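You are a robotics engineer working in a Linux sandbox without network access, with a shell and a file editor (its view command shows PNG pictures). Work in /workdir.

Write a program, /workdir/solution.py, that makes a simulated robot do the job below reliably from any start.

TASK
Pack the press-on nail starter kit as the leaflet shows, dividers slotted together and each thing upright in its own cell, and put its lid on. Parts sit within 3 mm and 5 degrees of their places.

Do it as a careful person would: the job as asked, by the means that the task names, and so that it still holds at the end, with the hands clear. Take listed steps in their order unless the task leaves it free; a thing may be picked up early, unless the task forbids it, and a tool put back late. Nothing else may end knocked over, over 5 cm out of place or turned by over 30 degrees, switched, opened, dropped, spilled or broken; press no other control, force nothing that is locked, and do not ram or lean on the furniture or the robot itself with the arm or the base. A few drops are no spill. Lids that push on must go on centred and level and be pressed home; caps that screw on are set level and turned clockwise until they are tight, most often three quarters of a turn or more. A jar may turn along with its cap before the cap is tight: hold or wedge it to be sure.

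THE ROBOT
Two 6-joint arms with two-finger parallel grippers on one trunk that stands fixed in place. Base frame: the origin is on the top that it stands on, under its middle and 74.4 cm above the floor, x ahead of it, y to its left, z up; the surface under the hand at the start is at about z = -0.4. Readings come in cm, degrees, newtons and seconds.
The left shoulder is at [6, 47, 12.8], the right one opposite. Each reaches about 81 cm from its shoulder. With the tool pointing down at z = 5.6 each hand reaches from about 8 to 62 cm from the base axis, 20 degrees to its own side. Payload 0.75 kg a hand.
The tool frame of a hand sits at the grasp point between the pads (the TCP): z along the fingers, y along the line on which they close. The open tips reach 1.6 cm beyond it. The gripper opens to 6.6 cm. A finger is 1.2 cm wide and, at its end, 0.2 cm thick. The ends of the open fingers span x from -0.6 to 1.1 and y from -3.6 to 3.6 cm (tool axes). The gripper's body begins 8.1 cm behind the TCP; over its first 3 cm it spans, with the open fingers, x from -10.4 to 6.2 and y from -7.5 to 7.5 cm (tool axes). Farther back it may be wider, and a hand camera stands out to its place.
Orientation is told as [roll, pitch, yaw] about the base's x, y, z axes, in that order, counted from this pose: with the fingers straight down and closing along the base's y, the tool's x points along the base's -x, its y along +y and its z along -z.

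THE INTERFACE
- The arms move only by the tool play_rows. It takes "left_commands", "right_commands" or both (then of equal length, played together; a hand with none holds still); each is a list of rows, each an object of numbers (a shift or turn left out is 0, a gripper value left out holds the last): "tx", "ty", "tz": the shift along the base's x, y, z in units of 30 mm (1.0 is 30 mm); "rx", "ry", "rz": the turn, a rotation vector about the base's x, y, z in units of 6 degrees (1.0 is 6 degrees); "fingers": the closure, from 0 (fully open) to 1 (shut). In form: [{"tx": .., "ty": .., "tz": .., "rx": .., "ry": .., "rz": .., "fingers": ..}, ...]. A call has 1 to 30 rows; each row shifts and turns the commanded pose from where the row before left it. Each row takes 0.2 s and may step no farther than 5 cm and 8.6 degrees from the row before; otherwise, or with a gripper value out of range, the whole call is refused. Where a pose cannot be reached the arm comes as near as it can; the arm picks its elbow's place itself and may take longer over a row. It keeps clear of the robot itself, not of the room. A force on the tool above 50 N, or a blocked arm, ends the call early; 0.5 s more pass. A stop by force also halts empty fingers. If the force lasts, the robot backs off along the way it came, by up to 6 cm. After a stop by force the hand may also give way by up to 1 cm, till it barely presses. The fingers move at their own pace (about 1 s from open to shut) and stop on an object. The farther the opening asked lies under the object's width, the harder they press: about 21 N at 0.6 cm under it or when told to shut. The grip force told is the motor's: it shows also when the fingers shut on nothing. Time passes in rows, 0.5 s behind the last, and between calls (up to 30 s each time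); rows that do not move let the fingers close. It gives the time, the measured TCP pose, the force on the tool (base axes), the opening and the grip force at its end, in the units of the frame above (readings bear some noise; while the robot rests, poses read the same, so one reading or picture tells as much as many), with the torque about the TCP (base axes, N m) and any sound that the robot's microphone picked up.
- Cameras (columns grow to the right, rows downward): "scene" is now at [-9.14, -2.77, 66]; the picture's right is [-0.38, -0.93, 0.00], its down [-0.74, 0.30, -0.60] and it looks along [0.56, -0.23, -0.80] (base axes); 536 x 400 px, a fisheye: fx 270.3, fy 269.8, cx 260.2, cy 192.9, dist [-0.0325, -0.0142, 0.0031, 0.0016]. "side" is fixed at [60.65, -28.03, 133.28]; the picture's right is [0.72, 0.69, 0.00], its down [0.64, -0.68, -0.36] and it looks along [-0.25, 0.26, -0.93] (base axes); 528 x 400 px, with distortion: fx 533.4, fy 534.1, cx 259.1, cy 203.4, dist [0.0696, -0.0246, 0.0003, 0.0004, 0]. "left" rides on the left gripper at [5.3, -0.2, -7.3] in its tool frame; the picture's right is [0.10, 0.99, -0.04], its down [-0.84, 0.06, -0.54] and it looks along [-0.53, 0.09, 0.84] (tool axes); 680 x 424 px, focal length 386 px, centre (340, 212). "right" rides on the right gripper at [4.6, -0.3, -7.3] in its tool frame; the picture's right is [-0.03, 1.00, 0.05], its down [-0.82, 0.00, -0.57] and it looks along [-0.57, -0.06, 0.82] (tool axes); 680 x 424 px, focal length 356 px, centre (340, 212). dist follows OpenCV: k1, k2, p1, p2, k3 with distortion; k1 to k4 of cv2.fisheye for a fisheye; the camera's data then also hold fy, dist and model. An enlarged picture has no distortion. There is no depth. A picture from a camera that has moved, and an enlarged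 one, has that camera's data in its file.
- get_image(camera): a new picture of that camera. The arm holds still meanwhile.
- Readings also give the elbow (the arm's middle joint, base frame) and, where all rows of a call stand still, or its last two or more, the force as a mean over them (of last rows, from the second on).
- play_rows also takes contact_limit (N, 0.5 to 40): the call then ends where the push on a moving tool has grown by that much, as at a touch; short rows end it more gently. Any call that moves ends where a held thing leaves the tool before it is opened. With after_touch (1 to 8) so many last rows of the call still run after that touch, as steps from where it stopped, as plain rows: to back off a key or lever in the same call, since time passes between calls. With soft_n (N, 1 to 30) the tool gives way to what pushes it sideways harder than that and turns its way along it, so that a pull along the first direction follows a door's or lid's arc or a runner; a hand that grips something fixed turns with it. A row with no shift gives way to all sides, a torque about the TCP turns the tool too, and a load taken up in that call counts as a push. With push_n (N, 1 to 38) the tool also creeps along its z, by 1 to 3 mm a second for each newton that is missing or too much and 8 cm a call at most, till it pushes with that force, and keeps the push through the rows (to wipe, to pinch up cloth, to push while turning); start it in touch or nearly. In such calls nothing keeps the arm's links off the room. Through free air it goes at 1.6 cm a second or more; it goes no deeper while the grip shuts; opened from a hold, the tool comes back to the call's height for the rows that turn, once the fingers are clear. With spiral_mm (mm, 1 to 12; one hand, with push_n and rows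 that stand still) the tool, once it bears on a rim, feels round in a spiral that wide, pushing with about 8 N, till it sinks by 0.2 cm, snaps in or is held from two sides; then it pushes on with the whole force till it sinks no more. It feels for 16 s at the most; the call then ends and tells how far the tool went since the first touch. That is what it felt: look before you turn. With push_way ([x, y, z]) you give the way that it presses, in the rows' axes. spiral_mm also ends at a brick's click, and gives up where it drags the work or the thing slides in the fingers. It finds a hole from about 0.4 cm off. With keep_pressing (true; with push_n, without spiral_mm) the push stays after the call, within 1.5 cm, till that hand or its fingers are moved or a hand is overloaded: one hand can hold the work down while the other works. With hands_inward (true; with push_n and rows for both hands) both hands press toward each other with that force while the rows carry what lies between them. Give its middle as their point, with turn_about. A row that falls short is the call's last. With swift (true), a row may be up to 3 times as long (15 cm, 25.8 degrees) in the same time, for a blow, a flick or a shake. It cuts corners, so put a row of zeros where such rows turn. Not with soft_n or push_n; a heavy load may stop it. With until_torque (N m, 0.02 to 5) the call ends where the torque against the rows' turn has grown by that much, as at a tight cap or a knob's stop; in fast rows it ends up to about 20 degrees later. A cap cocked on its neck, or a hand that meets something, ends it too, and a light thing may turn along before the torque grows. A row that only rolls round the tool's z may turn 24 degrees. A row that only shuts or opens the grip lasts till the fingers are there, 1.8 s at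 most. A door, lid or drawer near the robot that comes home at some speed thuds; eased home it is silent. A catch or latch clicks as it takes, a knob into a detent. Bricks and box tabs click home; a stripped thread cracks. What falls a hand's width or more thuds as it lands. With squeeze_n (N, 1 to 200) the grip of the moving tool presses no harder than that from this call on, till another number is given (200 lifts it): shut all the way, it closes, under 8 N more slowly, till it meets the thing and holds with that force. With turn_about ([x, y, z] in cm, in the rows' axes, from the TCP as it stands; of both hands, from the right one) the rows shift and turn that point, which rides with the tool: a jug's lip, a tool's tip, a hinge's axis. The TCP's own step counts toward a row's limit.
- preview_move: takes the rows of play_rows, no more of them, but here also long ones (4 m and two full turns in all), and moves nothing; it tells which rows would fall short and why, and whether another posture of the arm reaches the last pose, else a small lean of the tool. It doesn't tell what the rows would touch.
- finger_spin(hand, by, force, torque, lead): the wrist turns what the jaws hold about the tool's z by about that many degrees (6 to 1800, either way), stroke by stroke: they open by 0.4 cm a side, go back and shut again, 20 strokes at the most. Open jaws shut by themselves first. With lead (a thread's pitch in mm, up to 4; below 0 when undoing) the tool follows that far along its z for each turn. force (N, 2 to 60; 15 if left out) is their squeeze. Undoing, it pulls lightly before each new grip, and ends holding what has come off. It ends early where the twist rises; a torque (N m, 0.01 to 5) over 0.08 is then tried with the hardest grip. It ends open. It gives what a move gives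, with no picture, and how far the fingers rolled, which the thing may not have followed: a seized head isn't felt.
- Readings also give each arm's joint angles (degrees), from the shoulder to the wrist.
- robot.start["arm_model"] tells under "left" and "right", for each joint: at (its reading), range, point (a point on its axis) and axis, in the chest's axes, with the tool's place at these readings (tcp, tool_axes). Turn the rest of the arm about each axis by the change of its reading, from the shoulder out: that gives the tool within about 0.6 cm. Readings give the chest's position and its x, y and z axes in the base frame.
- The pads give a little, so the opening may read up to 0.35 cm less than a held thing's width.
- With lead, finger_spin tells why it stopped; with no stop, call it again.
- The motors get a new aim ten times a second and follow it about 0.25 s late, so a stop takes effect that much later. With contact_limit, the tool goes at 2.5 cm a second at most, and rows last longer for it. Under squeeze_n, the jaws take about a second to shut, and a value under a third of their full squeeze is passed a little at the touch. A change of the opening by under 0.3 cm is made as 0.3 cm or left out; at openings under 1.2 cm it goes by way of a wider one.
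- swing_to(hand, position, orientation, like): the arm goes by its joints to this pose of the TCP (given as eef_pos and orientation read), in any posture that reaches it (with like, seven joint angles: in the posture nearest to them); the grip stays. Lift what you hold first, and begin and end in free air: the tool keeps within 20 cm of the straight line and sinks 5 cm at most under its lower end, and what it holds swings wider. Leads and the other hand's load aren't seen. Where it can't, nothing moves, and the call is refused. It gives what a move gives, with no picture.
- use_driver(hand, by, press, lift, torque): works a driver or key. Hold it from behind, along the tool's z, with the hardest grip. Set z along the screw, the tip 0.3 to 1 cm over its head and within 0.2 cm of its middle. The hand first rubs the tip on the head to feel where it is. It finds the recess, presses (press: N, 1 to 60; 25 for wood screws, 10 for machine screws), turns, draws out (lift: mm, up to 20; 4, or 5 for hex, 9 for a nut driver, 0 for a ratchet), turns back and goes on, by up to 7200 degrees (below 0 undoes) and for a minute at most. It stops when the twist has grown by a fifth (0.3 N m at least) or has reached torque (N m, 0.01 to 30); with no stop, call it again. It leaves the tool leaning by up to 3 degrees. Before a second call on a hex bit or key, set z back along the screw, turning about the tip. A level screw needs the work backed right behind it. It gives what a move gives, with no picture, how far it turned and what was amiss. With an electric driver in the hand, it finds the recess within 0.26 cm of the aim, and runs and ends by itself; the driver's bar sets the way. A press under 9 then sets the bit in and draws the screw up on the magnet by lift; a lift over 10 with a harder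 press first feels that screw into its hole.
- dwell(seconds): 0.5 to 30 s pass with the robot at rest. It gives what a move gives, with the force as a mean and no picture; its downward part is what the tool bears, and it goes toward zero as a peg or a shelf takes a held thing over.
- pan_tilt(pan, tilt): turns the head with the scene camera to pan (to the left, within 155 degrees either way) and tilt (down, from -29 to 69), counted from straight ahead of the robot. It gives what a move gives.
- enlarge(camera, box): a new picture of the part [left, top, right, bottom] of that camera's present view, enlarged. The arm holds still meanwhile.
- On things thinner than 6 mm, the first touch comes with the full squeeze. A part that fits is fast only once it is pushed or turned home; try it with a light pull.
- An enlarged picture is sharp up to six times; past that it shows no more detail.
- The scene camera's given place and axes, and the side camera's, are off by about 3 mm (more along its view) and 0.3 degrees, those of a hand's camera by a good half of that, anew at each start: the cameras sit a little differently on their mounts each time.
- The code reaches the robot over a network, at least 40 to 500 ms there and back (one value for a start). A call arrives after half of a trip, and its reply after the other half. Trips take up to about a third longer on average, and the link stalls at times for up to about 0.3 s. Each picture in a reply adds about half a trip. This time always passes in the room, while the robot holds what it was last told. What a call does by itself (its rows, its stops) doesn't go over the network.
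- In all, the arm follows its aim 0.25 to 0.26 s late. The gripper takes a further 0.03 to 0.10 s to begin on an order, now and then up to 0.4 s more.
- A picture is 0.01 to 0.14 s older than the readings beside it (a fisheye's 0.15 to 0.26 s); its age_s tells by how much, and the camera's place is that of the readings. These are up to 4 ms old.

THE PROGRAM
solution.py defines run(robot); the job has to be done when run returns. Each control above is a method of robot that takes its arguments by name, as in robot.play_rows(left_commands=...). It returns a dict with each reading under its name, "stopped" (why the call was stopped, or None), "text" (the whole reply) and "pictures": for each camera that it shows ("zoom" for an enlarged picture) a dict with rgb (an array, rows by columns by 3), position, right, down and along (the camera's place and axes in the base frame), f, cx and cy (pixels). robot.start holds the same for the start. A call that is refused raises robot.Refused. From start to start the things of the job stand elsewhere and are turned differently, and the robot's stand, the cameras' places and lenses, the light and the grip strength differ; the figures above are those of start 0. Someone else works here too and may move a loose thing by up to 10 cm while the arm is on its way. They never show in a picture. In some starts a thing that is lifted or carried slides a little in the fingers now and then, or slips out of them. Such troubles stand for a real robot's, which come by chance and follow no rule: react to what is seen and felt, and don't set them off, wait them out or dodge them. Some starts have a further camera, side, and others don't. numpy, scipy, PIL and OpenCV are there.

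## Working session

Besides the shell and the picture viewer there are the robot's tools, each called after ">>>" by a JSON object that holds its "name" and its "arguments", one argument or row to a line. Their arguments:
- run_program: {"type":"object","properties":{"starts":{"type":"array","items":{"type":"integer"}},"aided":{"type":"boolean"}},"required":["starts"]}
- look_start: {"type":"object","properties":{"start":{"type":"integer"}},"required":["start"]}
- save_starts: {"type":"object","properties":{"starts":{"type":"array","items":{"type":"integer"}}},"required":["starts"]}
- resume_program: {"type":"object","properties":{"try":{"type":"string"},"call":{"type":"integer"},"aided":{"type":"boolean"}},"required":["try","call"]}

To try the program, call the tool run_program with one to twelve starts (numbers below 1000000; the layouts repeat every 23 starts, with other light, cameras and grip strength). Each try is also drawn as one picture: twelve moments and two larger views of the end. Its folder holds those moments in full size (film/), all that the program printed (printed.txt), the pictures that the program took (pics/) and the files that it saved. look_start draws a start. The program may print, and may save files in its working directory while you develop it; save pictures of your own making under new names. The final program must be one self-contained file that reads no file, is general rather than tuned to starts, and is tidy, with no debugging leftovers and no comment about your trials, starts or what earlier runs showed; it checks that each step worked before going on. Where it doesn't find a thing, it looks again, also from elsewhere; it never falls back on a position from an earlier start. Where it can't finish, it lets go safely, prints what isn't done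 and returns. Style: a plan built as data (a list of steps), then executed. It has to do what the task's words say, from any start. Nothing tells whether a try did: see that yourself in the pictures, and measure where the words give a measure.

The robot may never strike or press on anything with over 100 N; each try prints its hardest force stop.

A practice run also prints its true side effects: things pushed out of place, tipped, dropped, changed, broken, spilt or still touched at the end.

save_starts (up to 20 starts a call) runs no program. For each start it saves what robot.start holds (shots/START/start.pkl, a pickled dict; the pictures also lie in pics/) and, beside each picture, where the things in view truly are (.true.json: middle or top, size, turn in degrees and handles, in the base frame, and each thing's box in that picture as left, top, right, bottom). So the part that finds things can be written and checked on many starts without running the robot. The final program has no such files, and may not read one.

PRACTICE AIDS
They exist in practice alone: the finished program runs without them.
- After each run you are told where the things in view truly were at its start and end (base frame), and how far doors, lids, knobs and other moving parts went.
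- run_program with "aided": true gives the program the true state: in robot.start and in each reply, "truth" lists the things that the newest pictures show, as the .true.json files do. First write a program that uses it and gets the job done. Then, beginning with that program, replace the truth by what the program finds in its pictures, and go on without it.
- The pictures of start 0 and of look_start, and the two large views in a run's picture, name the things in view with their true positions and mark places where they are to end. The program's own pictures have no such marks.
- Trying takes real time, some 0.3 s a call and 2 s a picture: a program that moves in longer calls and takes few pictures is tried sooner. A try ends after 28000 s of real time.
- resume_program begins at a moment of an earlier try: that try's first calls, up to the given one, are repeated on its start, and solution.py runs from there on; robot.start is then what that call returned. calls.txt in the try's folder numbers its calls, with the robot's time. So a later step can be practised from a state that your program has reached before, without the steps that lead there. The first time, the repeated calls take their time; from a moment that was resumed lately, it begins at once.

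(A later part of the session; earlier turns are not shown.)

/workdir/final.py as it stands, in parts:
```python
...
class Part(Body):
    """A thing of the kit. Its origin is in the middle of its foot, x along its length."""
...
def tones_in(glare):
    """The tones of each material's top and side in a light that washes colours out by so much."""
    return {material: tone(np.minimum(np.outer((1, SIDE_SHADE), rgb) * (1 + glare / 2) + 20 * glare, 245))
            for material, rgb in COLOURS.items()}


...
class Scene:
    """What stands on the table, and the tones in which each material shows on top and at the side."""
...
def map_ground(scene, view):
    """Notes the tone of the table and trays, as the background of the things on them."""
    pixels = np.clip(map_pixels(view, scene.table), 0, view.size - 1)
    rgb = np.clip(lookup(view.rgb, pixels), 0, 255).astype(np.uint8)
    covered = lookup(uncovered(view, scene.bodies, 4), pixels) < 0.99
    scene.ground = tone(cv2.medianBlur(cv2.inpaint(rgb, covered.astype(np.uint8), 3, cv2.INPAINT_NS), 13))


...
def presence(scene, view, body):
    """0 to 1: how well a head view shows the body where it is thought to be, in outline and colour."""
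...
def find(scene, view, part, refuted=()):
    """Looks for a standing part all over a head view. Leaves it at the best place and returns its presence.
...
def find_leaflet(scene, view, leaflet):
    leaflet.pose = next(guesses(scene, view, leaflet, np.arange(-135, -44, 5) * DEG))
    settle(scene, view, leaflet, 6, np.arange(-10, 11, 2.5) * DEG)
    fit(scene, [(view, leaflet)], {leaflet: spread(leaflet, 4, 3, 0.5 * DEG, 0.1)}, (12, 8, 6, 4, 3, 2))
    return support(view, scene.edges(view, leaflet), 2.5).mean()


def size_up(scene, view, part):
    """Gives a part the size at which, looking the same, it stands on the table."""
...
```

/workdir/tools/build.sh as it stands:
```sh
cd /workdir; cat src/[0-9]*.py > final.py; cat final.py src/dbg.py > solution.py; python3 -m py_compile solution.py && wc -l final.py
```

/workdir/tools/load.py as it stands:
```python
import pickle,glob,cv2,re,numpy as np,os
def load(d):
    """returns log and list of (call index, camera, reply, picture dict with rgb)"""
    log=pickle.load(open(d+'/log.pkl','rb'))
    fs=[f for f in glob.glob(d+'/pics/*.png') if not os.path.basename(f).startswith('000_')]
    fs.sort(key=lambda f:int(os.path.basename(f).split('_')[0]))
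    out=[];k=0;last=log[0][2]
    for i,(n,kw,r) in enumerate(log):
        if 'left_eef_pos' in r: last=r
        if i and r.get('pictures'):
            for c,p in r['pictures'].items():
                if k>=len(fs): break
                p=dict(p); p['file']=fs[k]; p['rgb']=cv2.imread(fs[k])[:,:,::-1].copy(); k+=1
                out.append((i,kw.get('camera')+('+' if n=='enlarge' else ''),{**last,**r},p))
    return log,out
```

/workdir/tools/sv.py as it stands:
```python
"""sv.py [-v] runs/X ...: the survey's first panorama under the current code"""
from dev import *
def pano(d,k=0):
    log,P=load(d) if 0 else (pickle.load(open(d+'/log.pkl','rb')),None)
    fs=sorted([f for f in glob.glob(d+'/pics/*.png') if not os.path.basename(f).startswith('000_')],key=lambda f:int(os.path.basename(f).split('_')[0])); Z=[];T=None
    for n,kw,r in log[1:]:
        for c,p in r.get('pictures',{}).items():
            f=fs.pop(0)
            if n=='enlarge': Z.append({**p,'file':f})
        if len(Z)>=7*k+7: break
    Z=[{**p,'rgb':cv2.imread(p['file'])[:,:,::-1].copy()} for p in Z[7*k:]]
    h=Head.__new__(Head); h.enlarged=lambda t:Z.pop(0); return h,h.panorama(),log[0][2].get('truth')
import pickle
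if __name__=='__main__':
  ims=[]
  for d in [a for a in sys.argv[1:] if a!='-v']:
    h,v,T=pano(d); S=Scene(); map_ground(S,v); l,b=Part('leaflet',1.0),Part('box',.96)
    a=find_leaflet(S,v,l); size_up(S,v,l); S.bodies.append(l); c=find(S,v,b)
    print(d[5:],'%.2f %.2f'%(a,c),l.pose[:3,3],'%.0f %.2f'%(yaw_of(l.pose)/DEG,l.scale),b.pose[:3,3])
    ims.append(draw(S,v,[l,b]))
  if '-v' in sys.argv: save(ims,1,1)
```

```bash
cd /workdir && sed -n 321,610p src/50_job.py; cat src/dbg.py
```

```text
            last.pose = max(first, (clarity(scene, (hand, head), [last]), last.pose), key=FIRST)[1]
        packed = last.parent in standing
        if (clarity(scene, [hand], standing + dividers, 40 if arm.held else 5) < 0.25
                or packed and clarity(scene, (hand, head), [last]) < 0.21):
            for body in free:
                body.pose = before[body]
            if standing == self.stack(last) and not self.holder(last):
                self.lose(last)
            raise Trouble(f"the hand camera does not show the {standing[-1].name}")
        arm.calibration.correct(arm.tool.pose, fitted[arm.tool])

    def calibrate(self, arm):
        """Looks at the things on the arm's side, and at the box, from several postures."""
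        side, box = np.sign(arm.linkage.shoulder[1]), self.parts["box"]
        own = [part for part in self.scene.bodies[1:] if side * (part.middle() - box.middle())[1] > 12] or [box]
        mounted = arm.find_mount()
        for parts, yaw, height in ((own, 0, 18), (own, 50, 12), (own, -80, 15), ([box], -80, 13), ([box], 0, 15)):
            self.hover(arm, np.mean([part.middle() for part in parts], 0), side * yaw * DEG, height)
            mounted = mounted or arm.find_mount()
            self.look(arm, parts)

    def free_spots(self, part):
        """Poses on the bare table, between the arms, where a part can wait for another grasp."""
        scene, view = self.scene, self.head.reference
        steep = norm(slopes(view, 1.0).reshape(*view.clear.shape, -1))
        cell = 0.25
        rough = lookup(cv2.dilate(steep, np.ones((3, 3))), map_pixels(view, scene.table, cell)) > 0.1
        room = ndimage.distance_transform_edt(~rough) * cell
        rows, columns = np.nonzero(room[::4, ::4] > 1.5)
        places = MAP_CORNER + np.c_[columns, rows]
        stretch = np.max([norm(places - arm.linkage.shoulder[:2]) for arm in self.arms], 0)
        order = np.argsort(stretch + 3 * np.maximum(13 - norm(places), 0))
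        foot = np.array(list(itertools.product(*np.linspace(part.shape.low, part.shape.high, 5).T[:2], [0])))
        others = scene.others(part)
        spots = []
        for place, yaw in itertools.product(places[order[:600]], np.array([90, 60, 120]) * DEG):
            pose = at(*place, scene.table, yaw)
            points = apply(pose, foot)
            if (len(spots) < 8 and all(norm(spot[:2, 3] - place) > 3.5 for spot in spots)
                    and lookup(room, (points[:, :2] - MAP_CORNER) / cell).min() > 1.0
                    and clearance(points + UP, others, 2.0) == 2.0):
                spots.append(pose)
        return spots


# ---------------------------------------------------------------- doing the job

# Where to aim, beside a gate's middle, in one attempt after the other.
NUDGES = 0.08 * np.array([(0, 0), (0, 0), (0, 0), (1, 0), (0, 1), (-1, 0), (0, -1)])


class Job(Bench):
    def goal(self, step):
        """A step's goal at the kit's true size, as a frame that rides on its base."""
        goal = Body(step.goal.copy(), parent=self.parts.get(step.base))
        goal.pose[:3, 3] *= goal.parent.scale if goal.parent else 1
        return goal

    def is_done(self, step, within):
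        part, goal = self.parts[step.part], self.goal(step)
        if part.parent is not goal.parent:
            return False
        miss = inverse(goal.pose) @ part.pose
        angle = norm(untwist(miss)[3:6 if part.kind.turns else 5])
        distance = norm((apply(miss, part.shape.middle) - part.shape.middle) * [1, 1, 0.8])
        return distance + 0.08 * (part in self.astray) < within and angle < 4 * DEG

    def grip(self, part, route):
        """Closes a hand on a part that stands somewhere, or that the other hand holds out."""
        arm, grasp = route.arm, route.grasp
        part.place(max(alike(part, part.world()), key=lambda pose: np.vdot(pose[:3, :3], route.source[:3, :3])))

        def short_of(distance):
            return part.world() @ grasp.pose @ at(z=-distance)

        tips = both_fingers(grasp.opening, FINGER[:1])
        slant = 1 / max(-short_of(0)[2, 2], 0.7)
        arm.set_fingers(FULL_OPENING)
        self.travel(arm, short_of(5.5 * slant), beside=self.holder(part))
        self.look(arm, self.stack(part))
        arm.set_fingers(grasp.opening)
        arm.align(short_of(2.2 * slant), tips, (0.3, 0.15, 0.4))
        arm.align(short_of(0), tips, (0.15, 0.06 if grasp.width < 1 else 0.1, 0.2), pace=0.6)
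        arm.shut(grasp)
        if not arm.grips(grasp):
            if not self.holder(part):
                self.lose(part)
            raise Trouble(f"the fingers did not get the {part.name}")
        part.attach(arm.tool)
        part.pose = twist(untwist(part.pose @ grasp.pose) * [1, 0, 1, 0, 1, 0]) @ inverse(grasp.pose)
        arm.held, arm.grasp, arm.source, arm.attempts = part, grasp, part.world(), 0
        self.astray.discard(part)
        part.lit = 0.0

    def pick(self, part, route):
        self.grip(part, route)
        arm, lifted = route.arm, at(z=1.2) @ route.arm.tool.pose
        arm.follow(arm.line(arm.tool.pose, lifted, 0.25) + arm.line(lifted, at(z=3) @ lifted, 0.8))
        self.look(arm, [part], in_free_air=True)

    def hand_over(self, part, route):
        giver = route.before.arm
        self.travel(giver, route.before.destination @ inverse(part.pose))
        self.look(giver, [part], in_free_air=True)
        self.grip(part, route)
        giver.held = None
        giver.set_fingers(giver.grasp.opening)
        giver.move(giver.tool.pose @ at(z=-8), 0.6)
        giver.set_fingers(FULL_OPENING)
        self.look(route.arm, [part], in_free_air=True)

    def let_go(self, arm, base):
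        """Leaves the held part on a base. The fingers open wide only when they are above both."""
        top = max(part.points()[:, 2].max() for part in [arm.held, *self.stack(base)])
        arm.held.attach(base)
        arm.held = None
        arm.set_fingers(arm.grasp.opening)
        tip = apply(arm.tool.pose, [0, 0, TIP])
        free = arm.tool.pose @ at(z=max(top + 2.2 - tip[2], 6) / min(arm.tool.pose[2, 2], -0.7))
        free[2, 3] = max(free[2, 3], top + 3)
        aside = free @ at(y=2.5 * np.sign((arm.linkage.shoulder - free[:3, 3]) @ free[:3, 1]))
        arm.follow(arm.line(arm.tool.pose, free, 0.6) + arm.line(free, aside, 1.0))
        arm.set_fingers(FULL_OPENING)

    def seat(self, arm, step, goal):
        """Lowers the held part through a step's gates to its goal, and lets go."""
        part, feet, supports = arm.held, corners(arm.held)[::2], self.stack(goal.parent)

        def above(height, gate=Gate(0, 0), nudge=(0, 0)):
            return goal.world() @ at(*nudge) @ at(gate.shift, 0, height, gate.skew)

        def entry(gates):
            return above(gates[0].height + 1.4, gates[0]) @ inverse(part.pose)

        def bring(pose, pace=0.4):
            arm.move(pose @ inverse(part.pose), pace, touching=True)

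        gates = min(([gate._replace(height=gate.height * part.scale, skew=side * gate.skew) for gate in step.gates]
                     for side in SIDES), key=lambda gates: strain(arm, entry(gates)))
        nudges = {gate: iter(NUDGES) for gate in gates}
        self.travel(arm, entry(gates))
        self.look(arm, [*supports, part], in_free_air=True)
        first_seen = goal.world()
        while norm((goal.world() - first_seen)[:3, 3]) < 1.2:
            heights = apply(inverse(goal.world()) @ part.world(), feet)[:, 2]
            gate = next((gate for gate in gates if gate.height < heights.max() + 0.17), None)
            if gate is None:
                if step.release > 0:
                    arm.align(above(step.release), np.zeros(3), (0.06, 0.06, 0.12), part.pose, 0.4)
                else:
                    bring(above(step.release))
                self.let_go(arm, goal.parent)
                released, part.pose = part.pose, goal.pose
                self.look(arm, [*supports, part], released)
                return
            if heights.min() < gate.height + 0.25:
                bring(above(gate.height + 0.9))
                self.look(arm, [*supports, part], in_free_air=gate is gates[0])
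            nudge = next(nudges[gate], None)
            if nudge is None:
                break
            arm.align(above(gate.height + 0.5, gate, nudge), feet, (*gate.play, 0.25), part.pose, 0.6)
            bring(above(max(gate.height - 0.8, -0.25), gate, nudge))
            if gate.skew:
                bring(above(gate.height - 1.6), 0.6)
            self.look(arm, [*supports, part], in_free_air=len(gates) == 1)
        raise Trouble(f"the {part.name} does not go in")

    def waiting_places(self, step):
        """Steps that leave the part where it can be grasped anew, each with its cost."""
        part = self.parts[step.part]
        places = [(9 if "divider" in part.name else 3, Step(step.part, None, spot, [Gate(0.5, (0.2, 0.2))]))
                  for spot in self.free_spots(part)]
        if part.kind is SHORT_DIVIDER:
            taken = [other.pose for other in self.scene.bodies if other.kind is part.kind and other.parent]
            places += [(2, step._replace(goal=at(x, 0, FLOOR, 90 * DEG)))
                       for x in (-PITCH, PITCH) if all(abs(x - pose[0, 3]) > 2 for pose in [step.goal, *taken])]
        return places

    def carry_out(self, step):
        """Brings a part to its goal or, if no grasp serves for that, to a place where another one does."""
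        part = self.parts[step.part]
        for name in (step.part, step.base):
            if self.parts[name] in self.missing():
                raise Trouble(f"the {name} is not in sight")

        def end(extra, step):
            return End(extra, self.goal(step).world(), step.gates[0].height + 2, step)

        planner, holder = Planner(self.scene, self.arms, part), self.holder(part)
        ends = [end(20 if holder and holder.attempts > 1 else 0, step)]
        if planner.route(part.world(), ends, holder).cost > 7:
            ends += [end(extra + planner.route(end(0, wait).pose, [end(0, step)]).cost, wait)
                     for extra, wait in self.waiting_places(step)]
        route = planner.route(part.world(), ends, holder)
        if route.cost > 20:
            route = min(route, planner.relay(part.world(), ends, holder), key=FIRST)
        if route.cost == np.inf:
            raise Trouble(f"no arm can bring the {part.name} to its place")
        goal = self.goal(route.end.step)
        goal.place(route.destination)
        if not holder:
            self.pick(part, route.before or route)
        if route.before:
            self.hand_over(part, route)
        route.arm.attempts += 1
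        self.seat(route.arm, route.end.step, goal)
        part.pose = min(alike(part, part.pose), key=lambda pose: abs(yaw_of(inverse(step.goal) @ pose)))

    def achieve(self, step, within):
        for _ in range(3):
            if not self.is_done(step, within):
                self.carry_out(step)

    def free_hands(self):
        """Notes what has slipped away, and draws the empty hands back and opens them."""
        for arm in self.arms:
            arm.read(self.robot.dwell(seconds=0.5))
            if arm.held and arm.opening < max(0.25 * arm.grasp.width, arm.grasp.width - 0.5):
                self.lose(arm.held)
                arm.held = None
            if not arm.held and arm.opening < FULL_OPENING - 0.3:
                arm.set_fingers(max(arm.opening + 0.5, 1.3))
                arm.move(arm.tool.pose @ at(z=-4))
                self.park(arm)
                arm.set_fingers(FULL_OPENING)

    def put_aside(self):
        """Sets down what the hands hold, on the bare table or where it came from, and parks them."""
        self.free_hands()
        for arm in self.arms:
            if arm.held:
                ends = [End(0, spot, 2.0, None) for spot in self.free_spots(arm.held) or [arm.source]]
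                route = Planner(self.scene, self.arms, arm.held).route(arm.held.world(), ends, arm)
                self.travel(arm, (route.destination if route.arm else arm.source) @ inverse(arm.held.pose))
                self.let_go(arm, None)
            self.park(arm)

    def persist(self, action, *arguments):
        """Does something; after trouble, it takes stock and tries again."""
        for attempt in range(5):
            try:
                if attempt:
                    self.free_hands()
                    self.take_stock()
                return action(*arguments)
            except Trouble as trouble:
                last = trouble
        raise last

    def complete(self, stage):
        """Carries out the steps of a stage until a check of them all finds them done.

        A step that fails for good is taken up again after the others, which may have been in its way.
        """
        reason = "a part does not stay in its place"
        for within in (0.2, 0.25, 0.3):
            for step in stage:
                try:
                    self.persist(self.achieve, step, within)
                except Trouble as trouble:
                    reason = trouble
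                    self.put_aside()
            self.persist(self.take_stock)
            if all(self.is_done(step, within + 0.05) for step in stage):
                return
        raise Trouble(reason)


def run(robot):
    job, plan = Job(robot), make_plan(CELL_THINGS, CASES)
    try:
        job.survey()
        view, leaflet = job.head.reference, job.parts["leaflet"]
        plan = make_plan(read_leaflet(job.scene, view, leaflet, CELL_SPOTS, CELL_THINGS),
                         read_leaflet(job.scene, view, leaflet, POCKET_SPOTS, CASES))
        for arm in reversed(job.arms):
            job.persist(job.calibrate, arm)
        while plan:
            job.complete(plan[0])
            plan.pop(0)
    except Trouble as trouble:
        undone = [step.part for stage in plan for step in stage if not job.is_done(step, 0.3)]
        print(f"Stopped because {trouble}. Not packed: {', '.join(undone)}.")
        with contextlib.suppress(Trouble):
            job.persist(job.put_aside)


# ---- development wrapper: logs every call
import pickle as _pk, time as _tm, os as _os, traceback as _tb
np.set_printoptions(precision=2,suppress=True,linewidth=250,floatmode='fixed',legacy='1.25')
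class _Rec:
    def __init__(s, robot):
        s._r=robot; s.Refused=robot.Refused; s.start=robot.start; s.log=[('start',{},s._strip(robot.start))]; s.t0=_tm.time()
    def _strip(s,r):
        d={k:v for k,v in r.items() if k!='pictures'}
        d['pictures']={c:{a:b for a,b in p.items() if a!='rgb'} for c,p in r.get('pictures',{}).items()}
        return d
    def __getattr__(s,name):
        f=getattr(s._r,name)
        def g(**kw):
            try: r=f(**kw)
            except s.Refused as e:
                s.log.append((name,kw,{'refused':str(e)})); raise
            d=s._strip(r); d['wall']=_tm.time()-s.t0
            s.log.append((name,kw,d))
            if r.get('stopped'): _T('STOPPED',r['stopped'])
            for l in r.get('text','').split('\n'):
                if 'sound' in l or 'heard' in l: _T('SOUND',l)
            return r
        return g
_G={'trace':[],'hook':None,'fit':None}
def _T(*a): _G['trace'].append(f"{len(_G['rec'].log)-1} "+' '.join('%.2f'%x if isinstance(x,(float,np.floating)) else str(x) for x in a))
def _d(P):
    d=untwist(P); return '[%.1f %.1f %.1f|%.1f %.1f %.1f]'%(*d[:3]*10,*d[3:]/DEG)
def _wrap(cls,name,f):
    o=getattr(cls,name); setattr(cls,name,lambda *a,**k:f(o,*a,**k))
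_fit=fit
def fit(scene,sights,free,*a,**k):
    if len(free)>1: _G['fit']=sights
    return _fit(scene,sights,free,*a,**k)
_pres=presence
def presence(scene,view,body):
    r=_pres(scene,view,body); _G.setdefault('pres',{})[body.name]=r; return r
def _i(P):
    d=untwist(P); return '[%.0f %.0f %.0f|%.0f %.0f %.0f]'%tuple(np.rint(np.r_[d[:3]*10,d[3:]/DEG])+0.0)
def _rel(job,p):
    M=inverse(job.goal(_G['steps'][p.name]).world())@p.world()
    M=M@at(yaw=-yaw_of(M)) if not p.kind.turns else min(alike(p,M),key=lambda P:abs(yaw_of(P)))
    return M
def _look(o,job,arm,parts,*a,**k):
    t=arm.tool.pose; b=[p.pose for p in parts]; _G['fit']=None; _G['pres']={}; _G['job']=job
    try: return o(job,arm,parts,*a,**k)
    finally:
        S=_G['fit'] or []; V=list(dict.fromkeys(v for v,_ in S))
        def sup(v,p):
            s=support(v,job.scene.edges(v,p),2); return '%d'%(100*s.mean()) if len(s)>8 else '-'
        def ch(P):
            d=untwist(P); return _i(P) if norm(d[:3])>.15 or norm(d[3:])>1.2*DEG else ''
        _T(' look',_i(inverse(t)@arm.tool.pose) if norm((t-arm.tool.pose)[:3,3])>.15 else '',
           *[f"{p.name[:3]}{ch(p.pose@inverse(q) if p is arm.held else inverse(q)@p.pose)} {'/'.join(sup(v,p) for v in V)}{' p%d'%(100*_G['pres'][p.name]) if p.name in _G['pres'] else ''}" for p,q in list(zip(parts,b))[-3:]],
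           'rel'+_i(_rel(job,parts[-1]))+_true(job,parts[-1]) if len(parts)>=2 and parts[-1].name in _G['steps'] else '')
        if _G['hook']: _G['hook'](job,arm,parts,S,V)
_wrap(Bench,'look',_look); _G['steps']={}
def _co(o,job,step,*a):
    _G['steps'][step.part]=step; _G['job']=job; _T('STEP',step.part); return o(job,step,*a)
_wrap(Job,'carry_out',_co)
def _ts(o,job,*a,**k):
    b={n:p.world() for n,p in job.parts.items()}; _G['pres']={}; _G['job']=job
    try: return o(job,*a,**k)
    finally:
        _T('STOCK','missing',[p.name for p in job.missing()],'moved',[(n,p.middle().round(1).tolist(),round(p.world()[2,2],1)) for n,p in job.parts.items() if norm((p.world()-b[n])[:3,3])>.4],
           *[f"{n[:3]}{_i(_rel(job,job.parts[n]))}p{100*_G['pres'].get(n,0):.0f}" for n in list(_G['steps'])[_G.get('k',0):]])
_wrap(Bench,'take_stock',_ts)
def _cp(o,job,*a,**k):
    _G['k']=len(_G['steps']); return o(job,*a,**k)
_wrap(Job,'complete',_cp)
def _pick(o,job,part,route):
    f=lambda P:'(%.0f %.0f yaw %.0f bend %.0f)'%(*P[:2,3],yaw_of(P@DOWN)/DEG,route.arm.calibration.solve(P)[2]/DEG)
    _T('pick',route.arm.hand,route.cost,'tilt %.0f'%(np.arccos(min(1,-route.grasp.pose[2,2]))/DEG),f(route.source@route.grasp.pose),f(route.destination@route.grasp.pose)); return o(job,part,route)
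_wrap(Job,'pick',_pick)
def _al(o,arm,pose,points,play,offset=np.eye(4),*a,**k):
    n=len(_G['rec'].log); r=o(arm,pose,points,play,offset,*a,**k); n=len(_G['rec'].log)-n
    if n>5: _T('  align',n,_i(inverse(pose)@arm.tool.pose@offset))
    return r
_wrap(Arm,'align',_al)
def _sf(o,arm,*a,**k):
    t=arm.tool.pose; r=o(arm,*a,**k); _T('  grip',float(arm.opening)); return r
_wrap(Arm,'shut',_sf)
def _lg(o,job,*a,**k):
    _T('  letgo'); return o(job,*a,**k)
_wrap(Job,'let_go',_lg)
_fs=follow_slide
def follow_slide(scene,views,part,*a):
    b=part.pose; r=_fs(scene,views,part,*a)
    d=getattr(scene,'debug',(1,0,0))[:3]
    if part.pose is not b or d[1]>3+1.1*d[0]: _T('  SLIDE','%.0f>%.0f/%d'%d,_i(inverse(b)@part.pose) if part.pose is not b else 'no')
    return r
_ti=Trouble.__init__
def _tr(s,*a): _T('TROUBLE',*a); _ti(s,*a)
Trouble.__init__=_tr
_run=run
def run(robot):
    rec=_G['rec']=_Rec(robot)
    try: _run(rec)
    except Exception as e: _T('CRASH','' if isinstance(e,Trouble) else ' < '.join(f'{f.name}:{f.lineno}' for f in _tb.extract_tb(e.__traceback__)[::-1][:8])+repr(e)); print('CRASH',repr(e)[:200])
    finally:
        open('trace.txt','w').write('\n'.join(_G['trace'])+'\n')
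        _pk.dump(rec.log,open('log.pkl','wb')); print('wall',round(_tm.time()-rec.t0),'cpu',round(_tm.process_time()))
_TN={'starter kit box':'box','bow lid':'lid','mini glue bottle':'glue','mini oil bottle':'oil','mini buffer block':'buffer block','mini lotion bottle':'lotion','base coat bottle':'base coat','top coat bottle':'top coat','mini remover bottle':'remover','glitter vial':'glitter','nail case':'red case'}
def _true(job,p):
    L=[t for n,k,r in _G['rec'].log[-2:] for t in r.get('truth',[])]
    B=[t for t in L if t['name']=='starter kit box']; Q=[t for t in L if p.name.startswith(_TN.get(t['name'],t['name'])) or (t['name']=='nail case' and 'case' in p.name)]
    if not B or not Q or p.name=='blue case': return ''
    b=B[-1]; q=min(Q,key=lambda t:norm(t['centre']-p.middle()))
    want=apply(inverse(job.parts['box'].world())@job.goal(_G['steps'][p.name]).world(),p.shape.middle)
    G=inverse(job.parts['box'].world())@job.goal(_G['steps'][p.name]).world()
    d=(apply(inverse(at(*b['centre'][:2],b['foot_top_z'][0],b['yaw']*DEG)),q['centre'])-want*b['size'][0]/19/p.scale)@G[:3,:3]
    return 'T[%.0f %.0f %.0f|%d]'%(*np.rint(d*10)+0.0,q.get('tilt',0))
def _pd(o,S,*a):
    r=o(S,*a); p=S.part
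    L=[t for n,k,q in _G['rec'].log[-3:] for t in q.get('truth',[]) if p.name.startswith(_TN.get(t['name'],t['name'])) or (t['name']=='nail case' and 'case' in p.name)]
    t=min(L,key=lambda t:norm(t['centre']-p.middle())) if L else None
    _T('HUNT',p.name[:3],len(S.charts),'p%.0f'%(100*r),p.middle().round(1).tolist(),'tilt %.0f'%(p.tilt()/DEG),*(['true',t['centre'],t['tilt']] if t else [])); return r
_wrap(Sightings,'pin_down',_pd)
def _col(o,job,arm,parts,*a,**k):
    r=o(job,arm,parts,*a,**k)
    if not arm.held and _G['fit']:
        c=[]
        for v in dict.fromkeys(v for v,_ in _G['fit']):
            px,tn,_=shown_pixels(job.scene,v,parts[-1]); c.append(int(100*likeness(tone(lookup(v.rgb,px)),tn).mean()) if len(px)>5 else -1)
        _G['trace'][-1]+=f' col{c}'
    return r
_wrap(Bench,'look',_col)
def _ho(o,job,part,route):
    _T('TROUBLE handover'); return o(job,part,route)
_wrap(Job,'hand_over',_ho)
```

```bash
cd /workdir && sed -i 's/def fd(scene,view,part): r=_f(scene,view,part)/def fd(scene,view,part,*a): r=_f(scene,view,part,*a)/' tools/sv5.py tools/sv3.py && sh tools/build.sh; (timeout 560 python3 tools/sv5.py runs/022_start* runs/021_start* > /tmp/a.txt 2>&1 & timeout 560 python3 tools/sv5.py runs/019_start* runs/020_* runs/017_* > /tmp/b.txt 2>&1; wait); cat /tmp/a.txt /tmp/b.txt
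```

```text
2091 final.py
100 {'upper tier3': array([-0.06,  0.54,  0.04]), 'short divider5': array([ 0.14, -1.65,  0.10]), 'lid6': array([ 0.06,  0.56,  0.01]), 'red case15': array([ 0.38,  0.10, -0.60])}  lid19
101 {'short divider4': array([ -2.42, -10.90,   0.02])}  glu27 oil20 bas26
106   glu20
121 {'upper tier3': array([-0.06,  0.66, -0.02]), 'lid6': array([ 0.06,  0.63, -0.06])} 
92 {'top coat12': array([-0.47, -0.00, -0.04])} 
93 {'box0': array([-0.34, -0.66,  0.07]), 'short divider2': array([ 3.57, -3.87,  0.00]), 'upper tier3': array([-0.49,  0.04,  0.04]), 'lid6': array([-0.49,  0.18,  0.02]), 'base coat11': array([-11.53,   6.76,  -0.00]), 'red case15': array([ 0.19,  0.23, -0.61])} ['short divider 3'] box19 bas19 sho14
95 {'long divider1': array([ 1.06,  1.07,  0.03])} 
19 {'upper tier3': array([-0.25, -0.90, -0.05]), 'lid6': array([-0.05, -0.96, -0.08])}  glu27
34   lid25
35 {'upper tier3': array([-0.23,  0.50,  0.05]), 'lid6': array([-0.09,  0.49,  0.01])} 
37 the box or the leaflet is not in sight
23 the box or the leaflet is not in sight
24 {'short divider2': array([ 3.55, -3.94, -0.01])}  red29 sho19
25   lid26
26 {'long divider1': array([ 1.03,  1.16,  0.03])} 
27   glu23
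28 the box or the leaflet is not in sight
29 {'upper tier3': array([ 0.36,  0.39, -0.03]), 'lid6': array([ 0.39,  0.35, -0.06])} 
14  ['oil'] oil4 lot24
```

```bash
cd /workdir && cat tools/sv.py tools/lk.py tools/ev.py tools/chk.py; python3 tools/ev.py runs/022_start100 runs/022_start103 | cut -c1-220 | head -70
```

```text
"""sv.py [-v] runs/X ...: the survey's first panorama under the current code"""
from dev import *
def pano(d,k=0):
    log,P=load(d) if 0 else (pickle.load(open(d+'/log.pkl','rb')),None)
    fs=sorted([f for f in glob.glob(d+'/pics/*.png') if not os.path.basename(f).startswith('000_')],key=lambda f:int(os.path.basename(f).split('_')[0])); Z=[];T=None
    for n,kw,r in log[1:]:
        for c,p in r.get('pictures',{}).items():
            f=fs.pop(0)
            if n=='enlarge': Z.append({**p,'file':f})
        if len(Z)>=7*k+7: break
    Z=[{**p,'rgb':cv2.imread(p['file'])[:,:,::-1].copy()} for p in Z[7*k:]]
    h=Head.__new__(Head); h.enlarged=lambda t:Z.pop(0); return h,h.panorama(),log[0][2].get('truth')
import pickle
if __name__=='__main__':
  ims=[]
  for d in [a for a in sys.argv[1:] if a!='-v']:
    h,v,T=pano(d); S=Scene(); map_ground(S,v); l,b=Part('leaflet',1.0),Part('box',.96)
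    a=find_leaflet(S,v,l); size_up(S,v,l); S.bodies.append(l); c=find(S,v,b)
    print(d[5:],'%.2f %.2f'%(a,c),l.pose[:3,3],'%.0f %.2f'%(yaw_of(l.pose)/DEG,l.scale),b.pose[:3,3])
    ims.append(draw(S,v,[l,b]))
  if '-v' in sys.argv: save(ims,1,1)
"""lk.py run call,call [scale] [views]: re-runs stored looks under the current code and draws them"""
import sys; sys.path.insert(0,'/workdir/tools')
from snap import *
m=module(); ims=[]; which=(sys.argv[4] if len(sys.argv)>4 else 'hand,head').split(',')
for c in sys.argv[2].split(','):
    d=load(glob.glob(f'/workdir/cache/{sys.argv[1]}/{int(c):04d}_look*')[0])
    try: d['job'].look(d['arm'],d['parts'],*d['a'],**d['k'])
    except m.Trouble: pass
    print(*m._G['trace'],d['parts'][0].pose[:3,3],d['job'].scene.table,sep=' ; ')
    ims+=[draw(vars(m),d['job'].scene,d[v],d['parts']) for v in which]
if float(sys.argv[3]): save(ims,2,float(sys.argv[3]))
"""events only: drops, hunts, troubles and the picks that follow"""
import sys,re
for d in sys.argv[1:]:
    d,_,rng=d.partition(':'); lo,hi=map(int,(rng or '0-9999').split('-'))
    out=[]; cur=None; seen=0
    for l in open(d+'/trace.txt'):
        n,_,t=l.rstrip().partition(' '); t=t.strip(); w=t.split()
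        if not lo<=int(n)<=hi: continue
        if w[0]=='STEP':
            if t!=cur: out.append([f'{n} {t[5:8]}{t[-1] if t[-1].isdigit() else ""}']); cur=t
        elif not out: out.append([n])
        if w[0]=='pick': out[-1].append(f'{w[1][0].upper()}{w[4]}'+(f'c{float(w[2]):.0f}' if float(w[2])>7 else ''))
        elif w[0]=='HUNT':
            v=[float(x) for x in re.findall(r'-?\d+\.?\d*',t[9:])]
            out[-1].append(f'<{n} H {w[1]} p{v[1]:.0f} t{v[5]:.0f}'+(f'/{v[9]:.0f} e{10*sum((a-b)**2 for a,b in zip(v[2:5],v[6:9]))**.5:.0f}' if len(v)>6 else '')+'>')
        elif w[0]=='DROP': out[-1].append(f'<{n} DROP>')
        elif w[0]=='STOPPED': out[-1].append(f'<{n} SLIP>' if 'left the tool' in t else f'<{n} {t[:90]}>')
        elif w[0] in('TROUBLE','CRASH') and 'dropped' not in t and 'arm stopped' not in t: out[-1].append(f"<{n} {t[8 if w[0]=='TROUBLE' else 0:200].replace('the ','')}>")
    print('==',d)
    for o in out:
        if len(o)>2: print(' ',' '.join(o)[:330])
"""stdin lines: start boxx boxy yaw, then x y pairs of cell things (in order, any may be missing); the scale is fitted"""
import sys,numpy as np
G=np.array([((k%4-1.5)*4.6,2.3-4.6*(k//4)) for k in range(8)])
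for l in sys.stdin:
    v=np.array(l.split(),float); a=np.radians(v[3]); P=(v[4:].reshape(-1,2)-v[1:3])@np.array([[np.cos(a),-np.sin(a)],[np.sin(a),np.cos(a)]])
    k=np.linalg.norm(P[:,None]-G*.95,axis=2).argmin(1); s=np.sum(P*G[k])/np.sum(G[k]**2)
    print(int(v[0]),''.join(map(str,k)),'scale %.3f'%s,np.round(10*np.linalg.norm(P-s*G[k],axis=1),1))
== runs/022_start100
  15 <24 hand camera does not show box> <48 hand camera does not show box> <72 hand camera does not show box> <96 hand camera does not show box> <120 hand camera does not show box>
== runs/022_start103
  119 sho2 L0 R12
  490 upp R0 <502 SLIP> <523 H upp p59 t0> R0
  595 blu R0 <654 blue case does not go in> R0 <734 blue case does not go in> R12
```

```bash
cd /workdir && cat tools/dev.py | head -60; python3 tools/sv5.py -v runs/021_start93 runs/022_start100 runs/022_start101; head -12 runs/021_start93/trace.txt | cut -c1-260
```

```text
import sys,glob,time,os; sys.path.insert(0,'/workdir/tools')
from load import load; from mont import mont; from truth import truth
for _f in sorted(glob.glob('/workdir/src/[0-9]*.py')): exec(compile(open(_f).read(),_f,'exec'))
np.set_printoptions(precision=2,suppress=True,linewidth=200,sign=' ',floatmode='fixed',legacy='1.25')
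NAMES={'starter kit box':'box','bow lid':'lid','mini glue bottle':'glue','mini oil bottle':'oil','mini buffer block':'buffer block','mini lotion bottle':'lotion','base coat bottle':'base coat','top coat bottle':'top coat','mini remover bottle':'remover','glitter vial':'glitter','nail case':'red case'}
def true_poses(s):
    out={};k=0
    for t in truth(s):
        n=NAMES.get(t['name'],t['name'])
        if n=='short divider': k+=1; n+=f' {k}'
        out[n]=at(*t['centre'][:2],t['foot_top_z'][0],t['yaw']*DEG)
        if n=='box': sc=t['size'][0]/19
    return out,sc
def draw(scene,v,bodies,sc=1,mask=True):
    im=v.rgb[:,:,::-1]
    im=cv2.resize(np.clip(im,0,255).astype('u1'),None,fx=sc,fy=sc)
    if mask:
        cs,_=cv2.findContours(cv2.resize((v.clear<.5).astype('u1'),None,fx=sc,fy=sc),cv2.RETR_LIST,cv2.CHAIN_APPROX_SIMPLE); cv2.drawContours(im,cs,-1,(0,255,255),1)
    for b in bodies:
        e=scene.edges(v,b); s=support(v,e)
        for p,q in zip(placed(v,e)[1],s): cv2.circle(im,tuple(int(x) for x in np.rint(((p+.5)*sc-.5)*8)),8,(0,255,0) if q>.3 else (255,0,0),-1,cv2.LINE_AA,3)
    return im
def save(ims,cols=2,sc=1,labels=None): cv2.imwrite('/workdir/pics/m.png',mont(ims,cols,sc,labels)); print('written')
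RUNS=[2,3,4,7,9,10,11,12,13,15,16]
def zooms(s):
    log,P=load(f'/workdir/runs/007_start{s}'); return [p for i,c,r,p in P if c=='scene+']
93 {'box0': array([-0.34, -0.66,  0.07]), 'short divider2': array([ 3.57, -3.87,  0.00]), 'upper tier3': array([-0.49,  0.04,  0.04]), 'lid6': array([-0.49,  0.18,  0.02]), 'base coat11': array([-11.53,   6.76,  -0.00]), 'red case15': array([ 0.19,  0.23, -0.61])} ['short divider 3'] box19 lid42 upp68 red48 blu52 lon43 buf72 glu46 oil39 lot52 bas19 top58 rem50 gli51 sho60 sho46 sho14
100 {'upper tier3': array([-0.06,  0.54,  0.04]), 'short divider5': array([ 0.14, -1.65,  0.10]), 'lid6': array([ 0.06,  0.56,  0.01]), 'red case15': array([ 0.38,  0.10, -0.60])}  box39 lid19 upp44 red48 blu41 lon30 buf51 glu45 oil42 lot43 bas58 top30 rem36 gli48 sho46 sho38 sho37
101 {'short divider4': array([ -2.42, -10.90,   0.02])}  box39 lid34 upp58 red42 blu39 lon50 buf35 glu27 oil20 lot36 bas26 top47 rem42 gli47 sho47 sho41 sho41
written
15  look [15 7 4|-4 1 6] lid 81/79 p68 upp 72/79 p60  col[16, 60]
18  look  lid 82/79 p66 upp 74/75  col[17, 62]
21  look [2 0 0|0 0 0] lid 80/80 p66 upp 75/79 p63  col[19, 63]
24  look [-1 -3 -2|0 0 0] box[-8 0 0|0 0 0] 66/71 p60  col[36, 79]
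27  look  box 71/69 p59  col[32, 77]
32  look [1 -7 3|1 -2 -1] sho -/73 p52 sho 81/63 p43 sho -/68 p63  col[-1, 83]
35  look [1 1 0|0 0 0] sho 64/72 p47 sho -/64 p44 sho 70/69 p63  col[25, 83]
38  look [2 0 0|0 0 0] sho -/71 p49 sho 80/64 p44 sho 65/69 p64  col[21, 85]
41  look [0 -3 -3|0 0 0] box 71/65 p58  col[48, 77]
44  look  box 69/68 p56  col[46, 75]
44 STEP long divider
44 pick left 0.37 tilt 0 (25 26 yaw 84 bend 118) (32 1 yaw 80 bend 51)
```

View /workdir/pics/m.png

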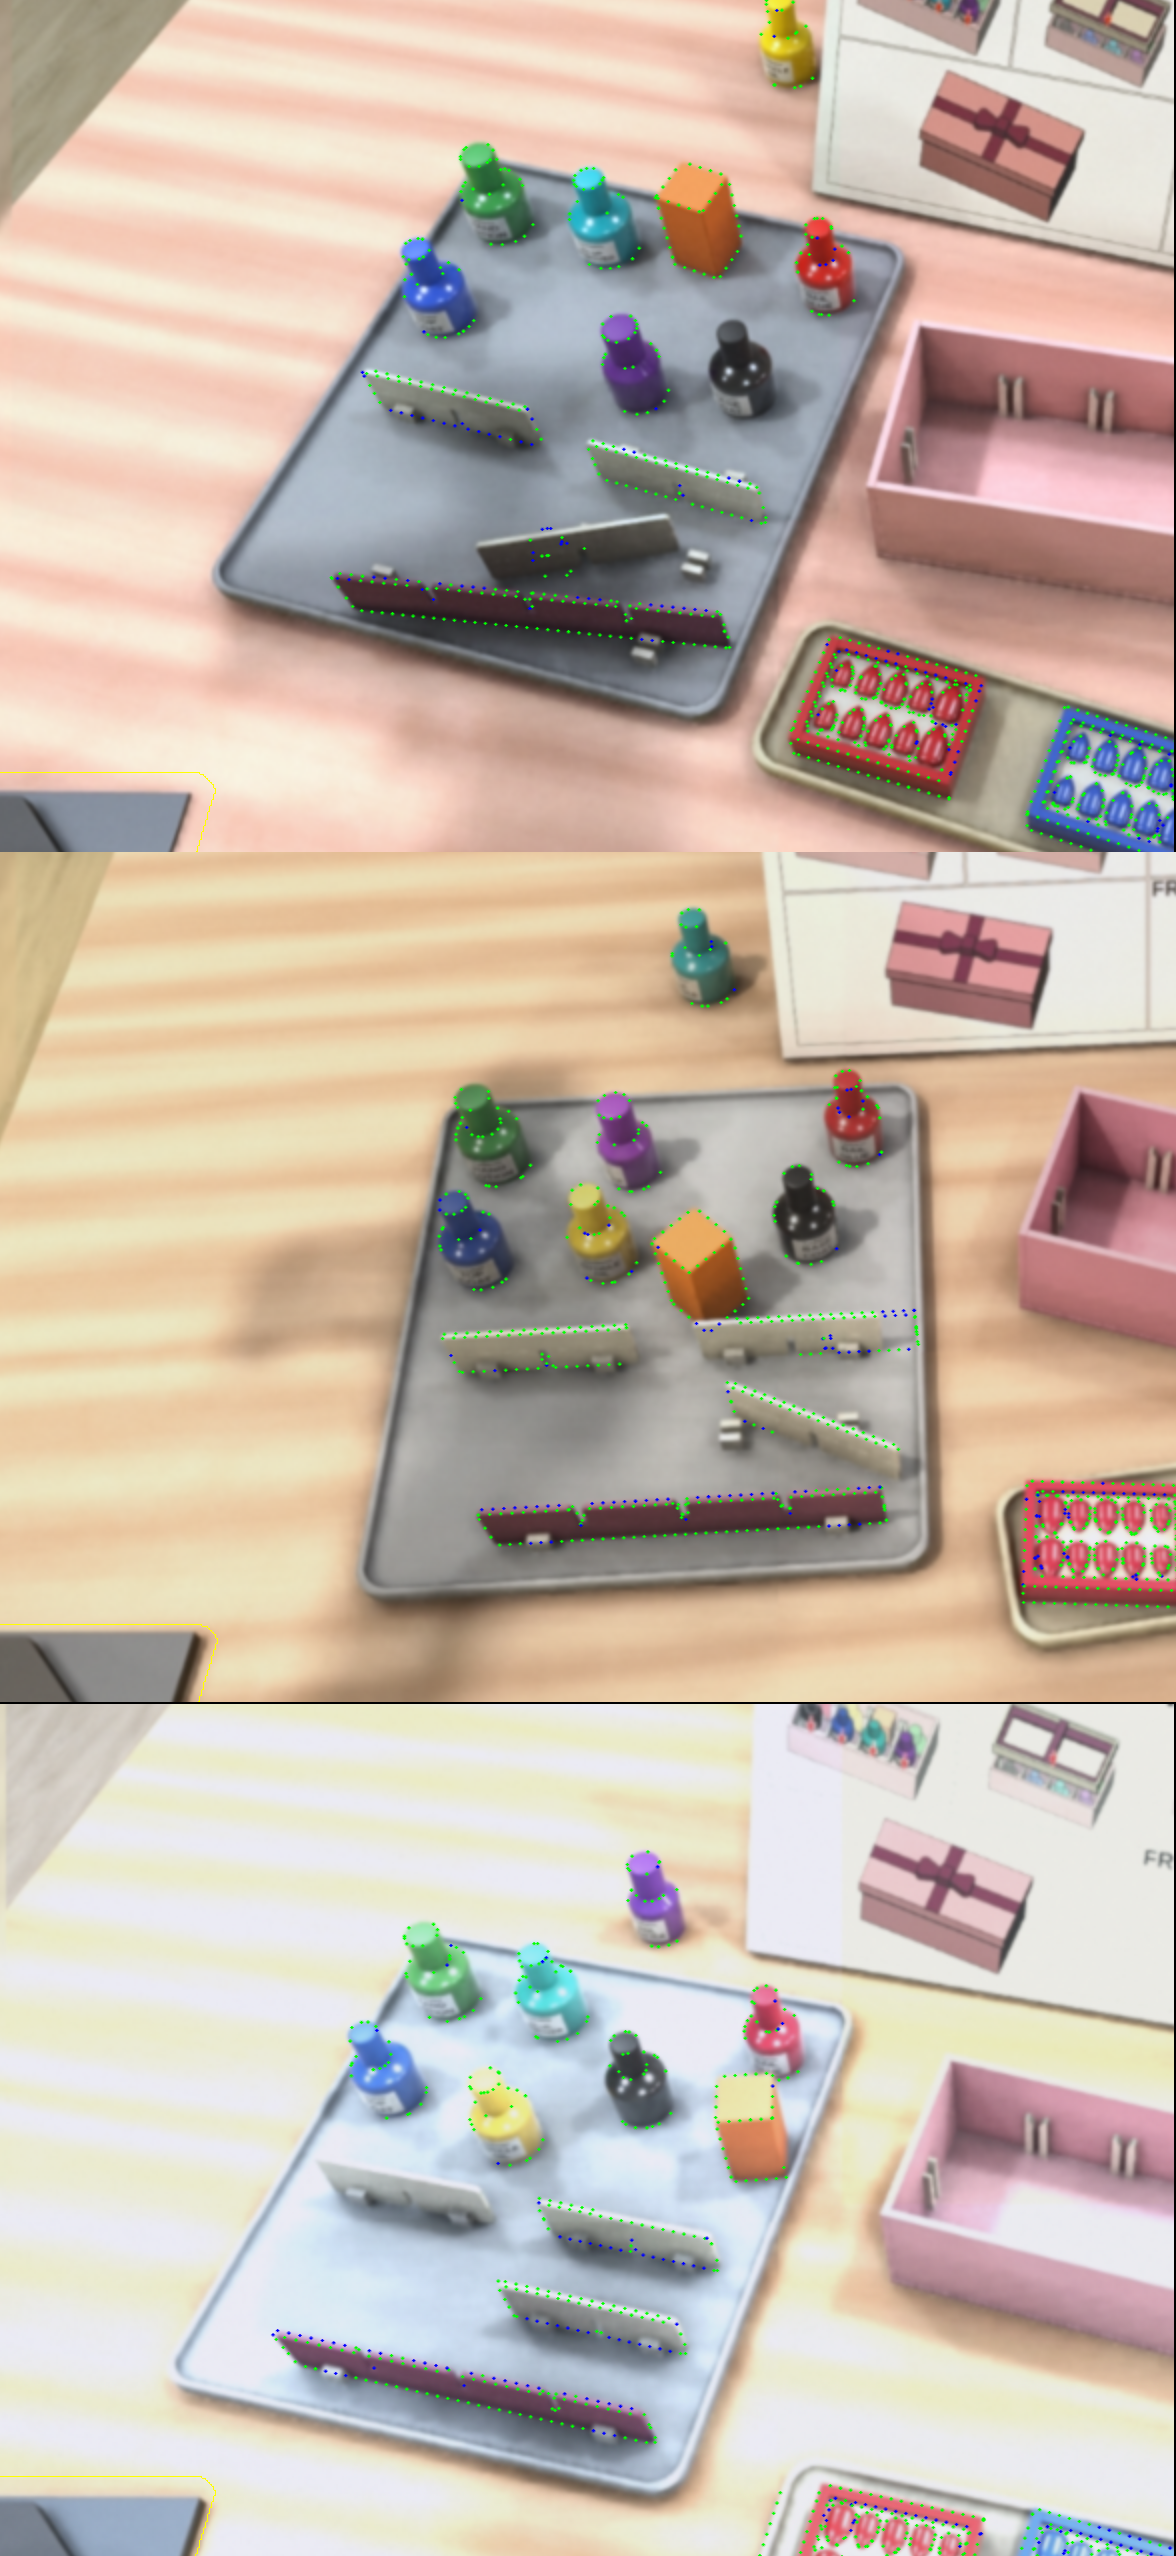

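```bash
cd /workdir && cat tools/sv7.py; cat > tools/sv8.py <<'E'
"""box and leaflet presence under each glare"""
from sv import *
for d in sys.argv[1:]:
    h,v,T=pano(d); out=[]
    for g in (0,.3,.6):
        S=Scene(); S.tones=tones_in(g); map_ground(S,v); l,b=Part('leaflet',1.0),Part('box',.96)
        a=find_leaflet(S,v,l); size_up(S,v,l); S.bodies.append(l); c=find(S,v,b); size_up(S,v,b)
        out.append('%.0f %.0f %.0f s%.3f'%(100*a,100*c,100*presence(S,v,b),b.scale))
    print(d[14:],' | '.join(out),flush=True)
E
(python3 tools/sv8.py runs/022_start10[0-7] runs/021_start9[23] > /tmp/a.txt & python3 tools/sv8.py runs/019_start3[47] runs/020_start2[3458] runs/017_start14 runs/021_start9[4-6] > /tmp/b.txt; wait); cat /tmp/a.txt /tmp/b.txt; git -C /workdir log --oneline 2>/dev/null | head -3; grep -n "tones = \|SIDE_SHADE" runs/022_start100/*.py 2>/dev/null; ls runs/022_start100
```

```text
"""best glare per panorama against the table's brightness"""
from sv5 import *
import dev
for d in sys.argv[1:]:
    B,v=survey(d); S=B.scene; top=np.percentile(v.rgb.reshape(-1,3)[::7],99.7,axis=0); R=[]; G=(-.4,0,.3,.6,1,1.4)
    for g in G:
        S.tones={m:tone(np.minimum(np.outer([1,.68],c)*(1+.5*g)+20*g,top)) for m,c in COLOURS.items()}
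        R.append([presence(S,v,b) for b in S.bodies[1:]])
    R=np.array(R); k=R.mean(1).argmax()
    print(d.split('start')[1],'wood %.2f'%np.median(S.ground[44:164,10:26,0]),'top %d'%top.mean(),'best',G[k],'box',G[R[:,0].argmax()],'mean',(100*R.mean(1)).astype(int),'min',(100*R.min(1)).astype(int),flush=True)
100 78 41 41 s0.960 | 84 39 39 s0.960 | 85 7 8 s0.963
101 40 24 26 s0.939 | 60 39 39 s0.940 | 65 49 49 s0.940
102 80 51 51 s0.955 | 90 50 50 s0.955 | 89 11 11 s0.971
103 74 57 56 s0.929 | 81 57 56 s0.929 | 82 13 12 s0.987
104 78 53 53 s0.946 | 82 51 51 s0.946 | 82 11 11 s0.992
105 67 38 38 s0.990 | 75 50 50 s0.989 | 76 22 22 s0.950
106 81 49 48 s0.961 | 88 47 47 s0.961 | 87 13 13 s0.974
107 77 61 61 s0.990 | 84 56 56 s0.990 | 84 26 26 s0.953
92 80 34 34 s0.932 | 86 42 42 s0.932 | 86 11 12 s0.952
93 73 19 19 s0.969 | 86 19 19 s0.968 | 87 12 12 s0.962
34 76 55 55 s0.928 | 83 51 51 s0.928 | 84 10 10 s0.980
37 77 34 34 s0.963 | 84 11 13 s0.996 | 84 13 11 s0.980
23 77 29 29 s0.944 | 84 11 11 s0.960 | 84 11 12 s0.958
24 76 47 47 s0.977 | 86 48 48 s0.977 | 86 12 13 s0.944
25 77 51 51 s0.954 | 83 47 47 s0.954 | 84 21 21 s0.918
28 82 50 50 s0.979 | 88 15 15 s0.988 | 89 27 27 s0.942
14 82 59 59 s0.961 | 88 61 61 s0.961 | 87 13 13 s0.974
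94 77 51 51 s0.963 | 80 54 54 s0.963 | 79 10 10 s0.978
95 74 55 56 s0.926 | 86 59 59 s0.926 | 86 8 9 s0.975
96 76 44 45 s0.934 | 81 56 57 s0.934 | 81 10 10 s0.969
315:SIDE_SHADE = 0.35
407:        self.tones = {material: tone(rgb) - [[0, 0, 0], [SIDE_SHADE, 0, 0]] for material, rgb in COLOURS.items()}
418:        tones = self.ground_tone(view.on_plane(pixels, self.table))
445:        depth, tones = self.render(view, sides, bodies)
486:    tones = tone(rgb)
556:    tones = cv2.GaussianBlur(tone(view.rgb), (0, 0), blur)
704:    own, tones = scene.render(view, pixels, scene.load(body))
778:    half, tones = np.maximum(size[:2] / 2, 0.14 if faint else 0.5), tone(view.rgb)
892:        self.tones = faces if len(faces) > 2 else np.vstack([faces, faces + self.BOXED])
calls.txt
film
film.png
log.pkl
pics
printed.txt
solution.py
trace.txt
```

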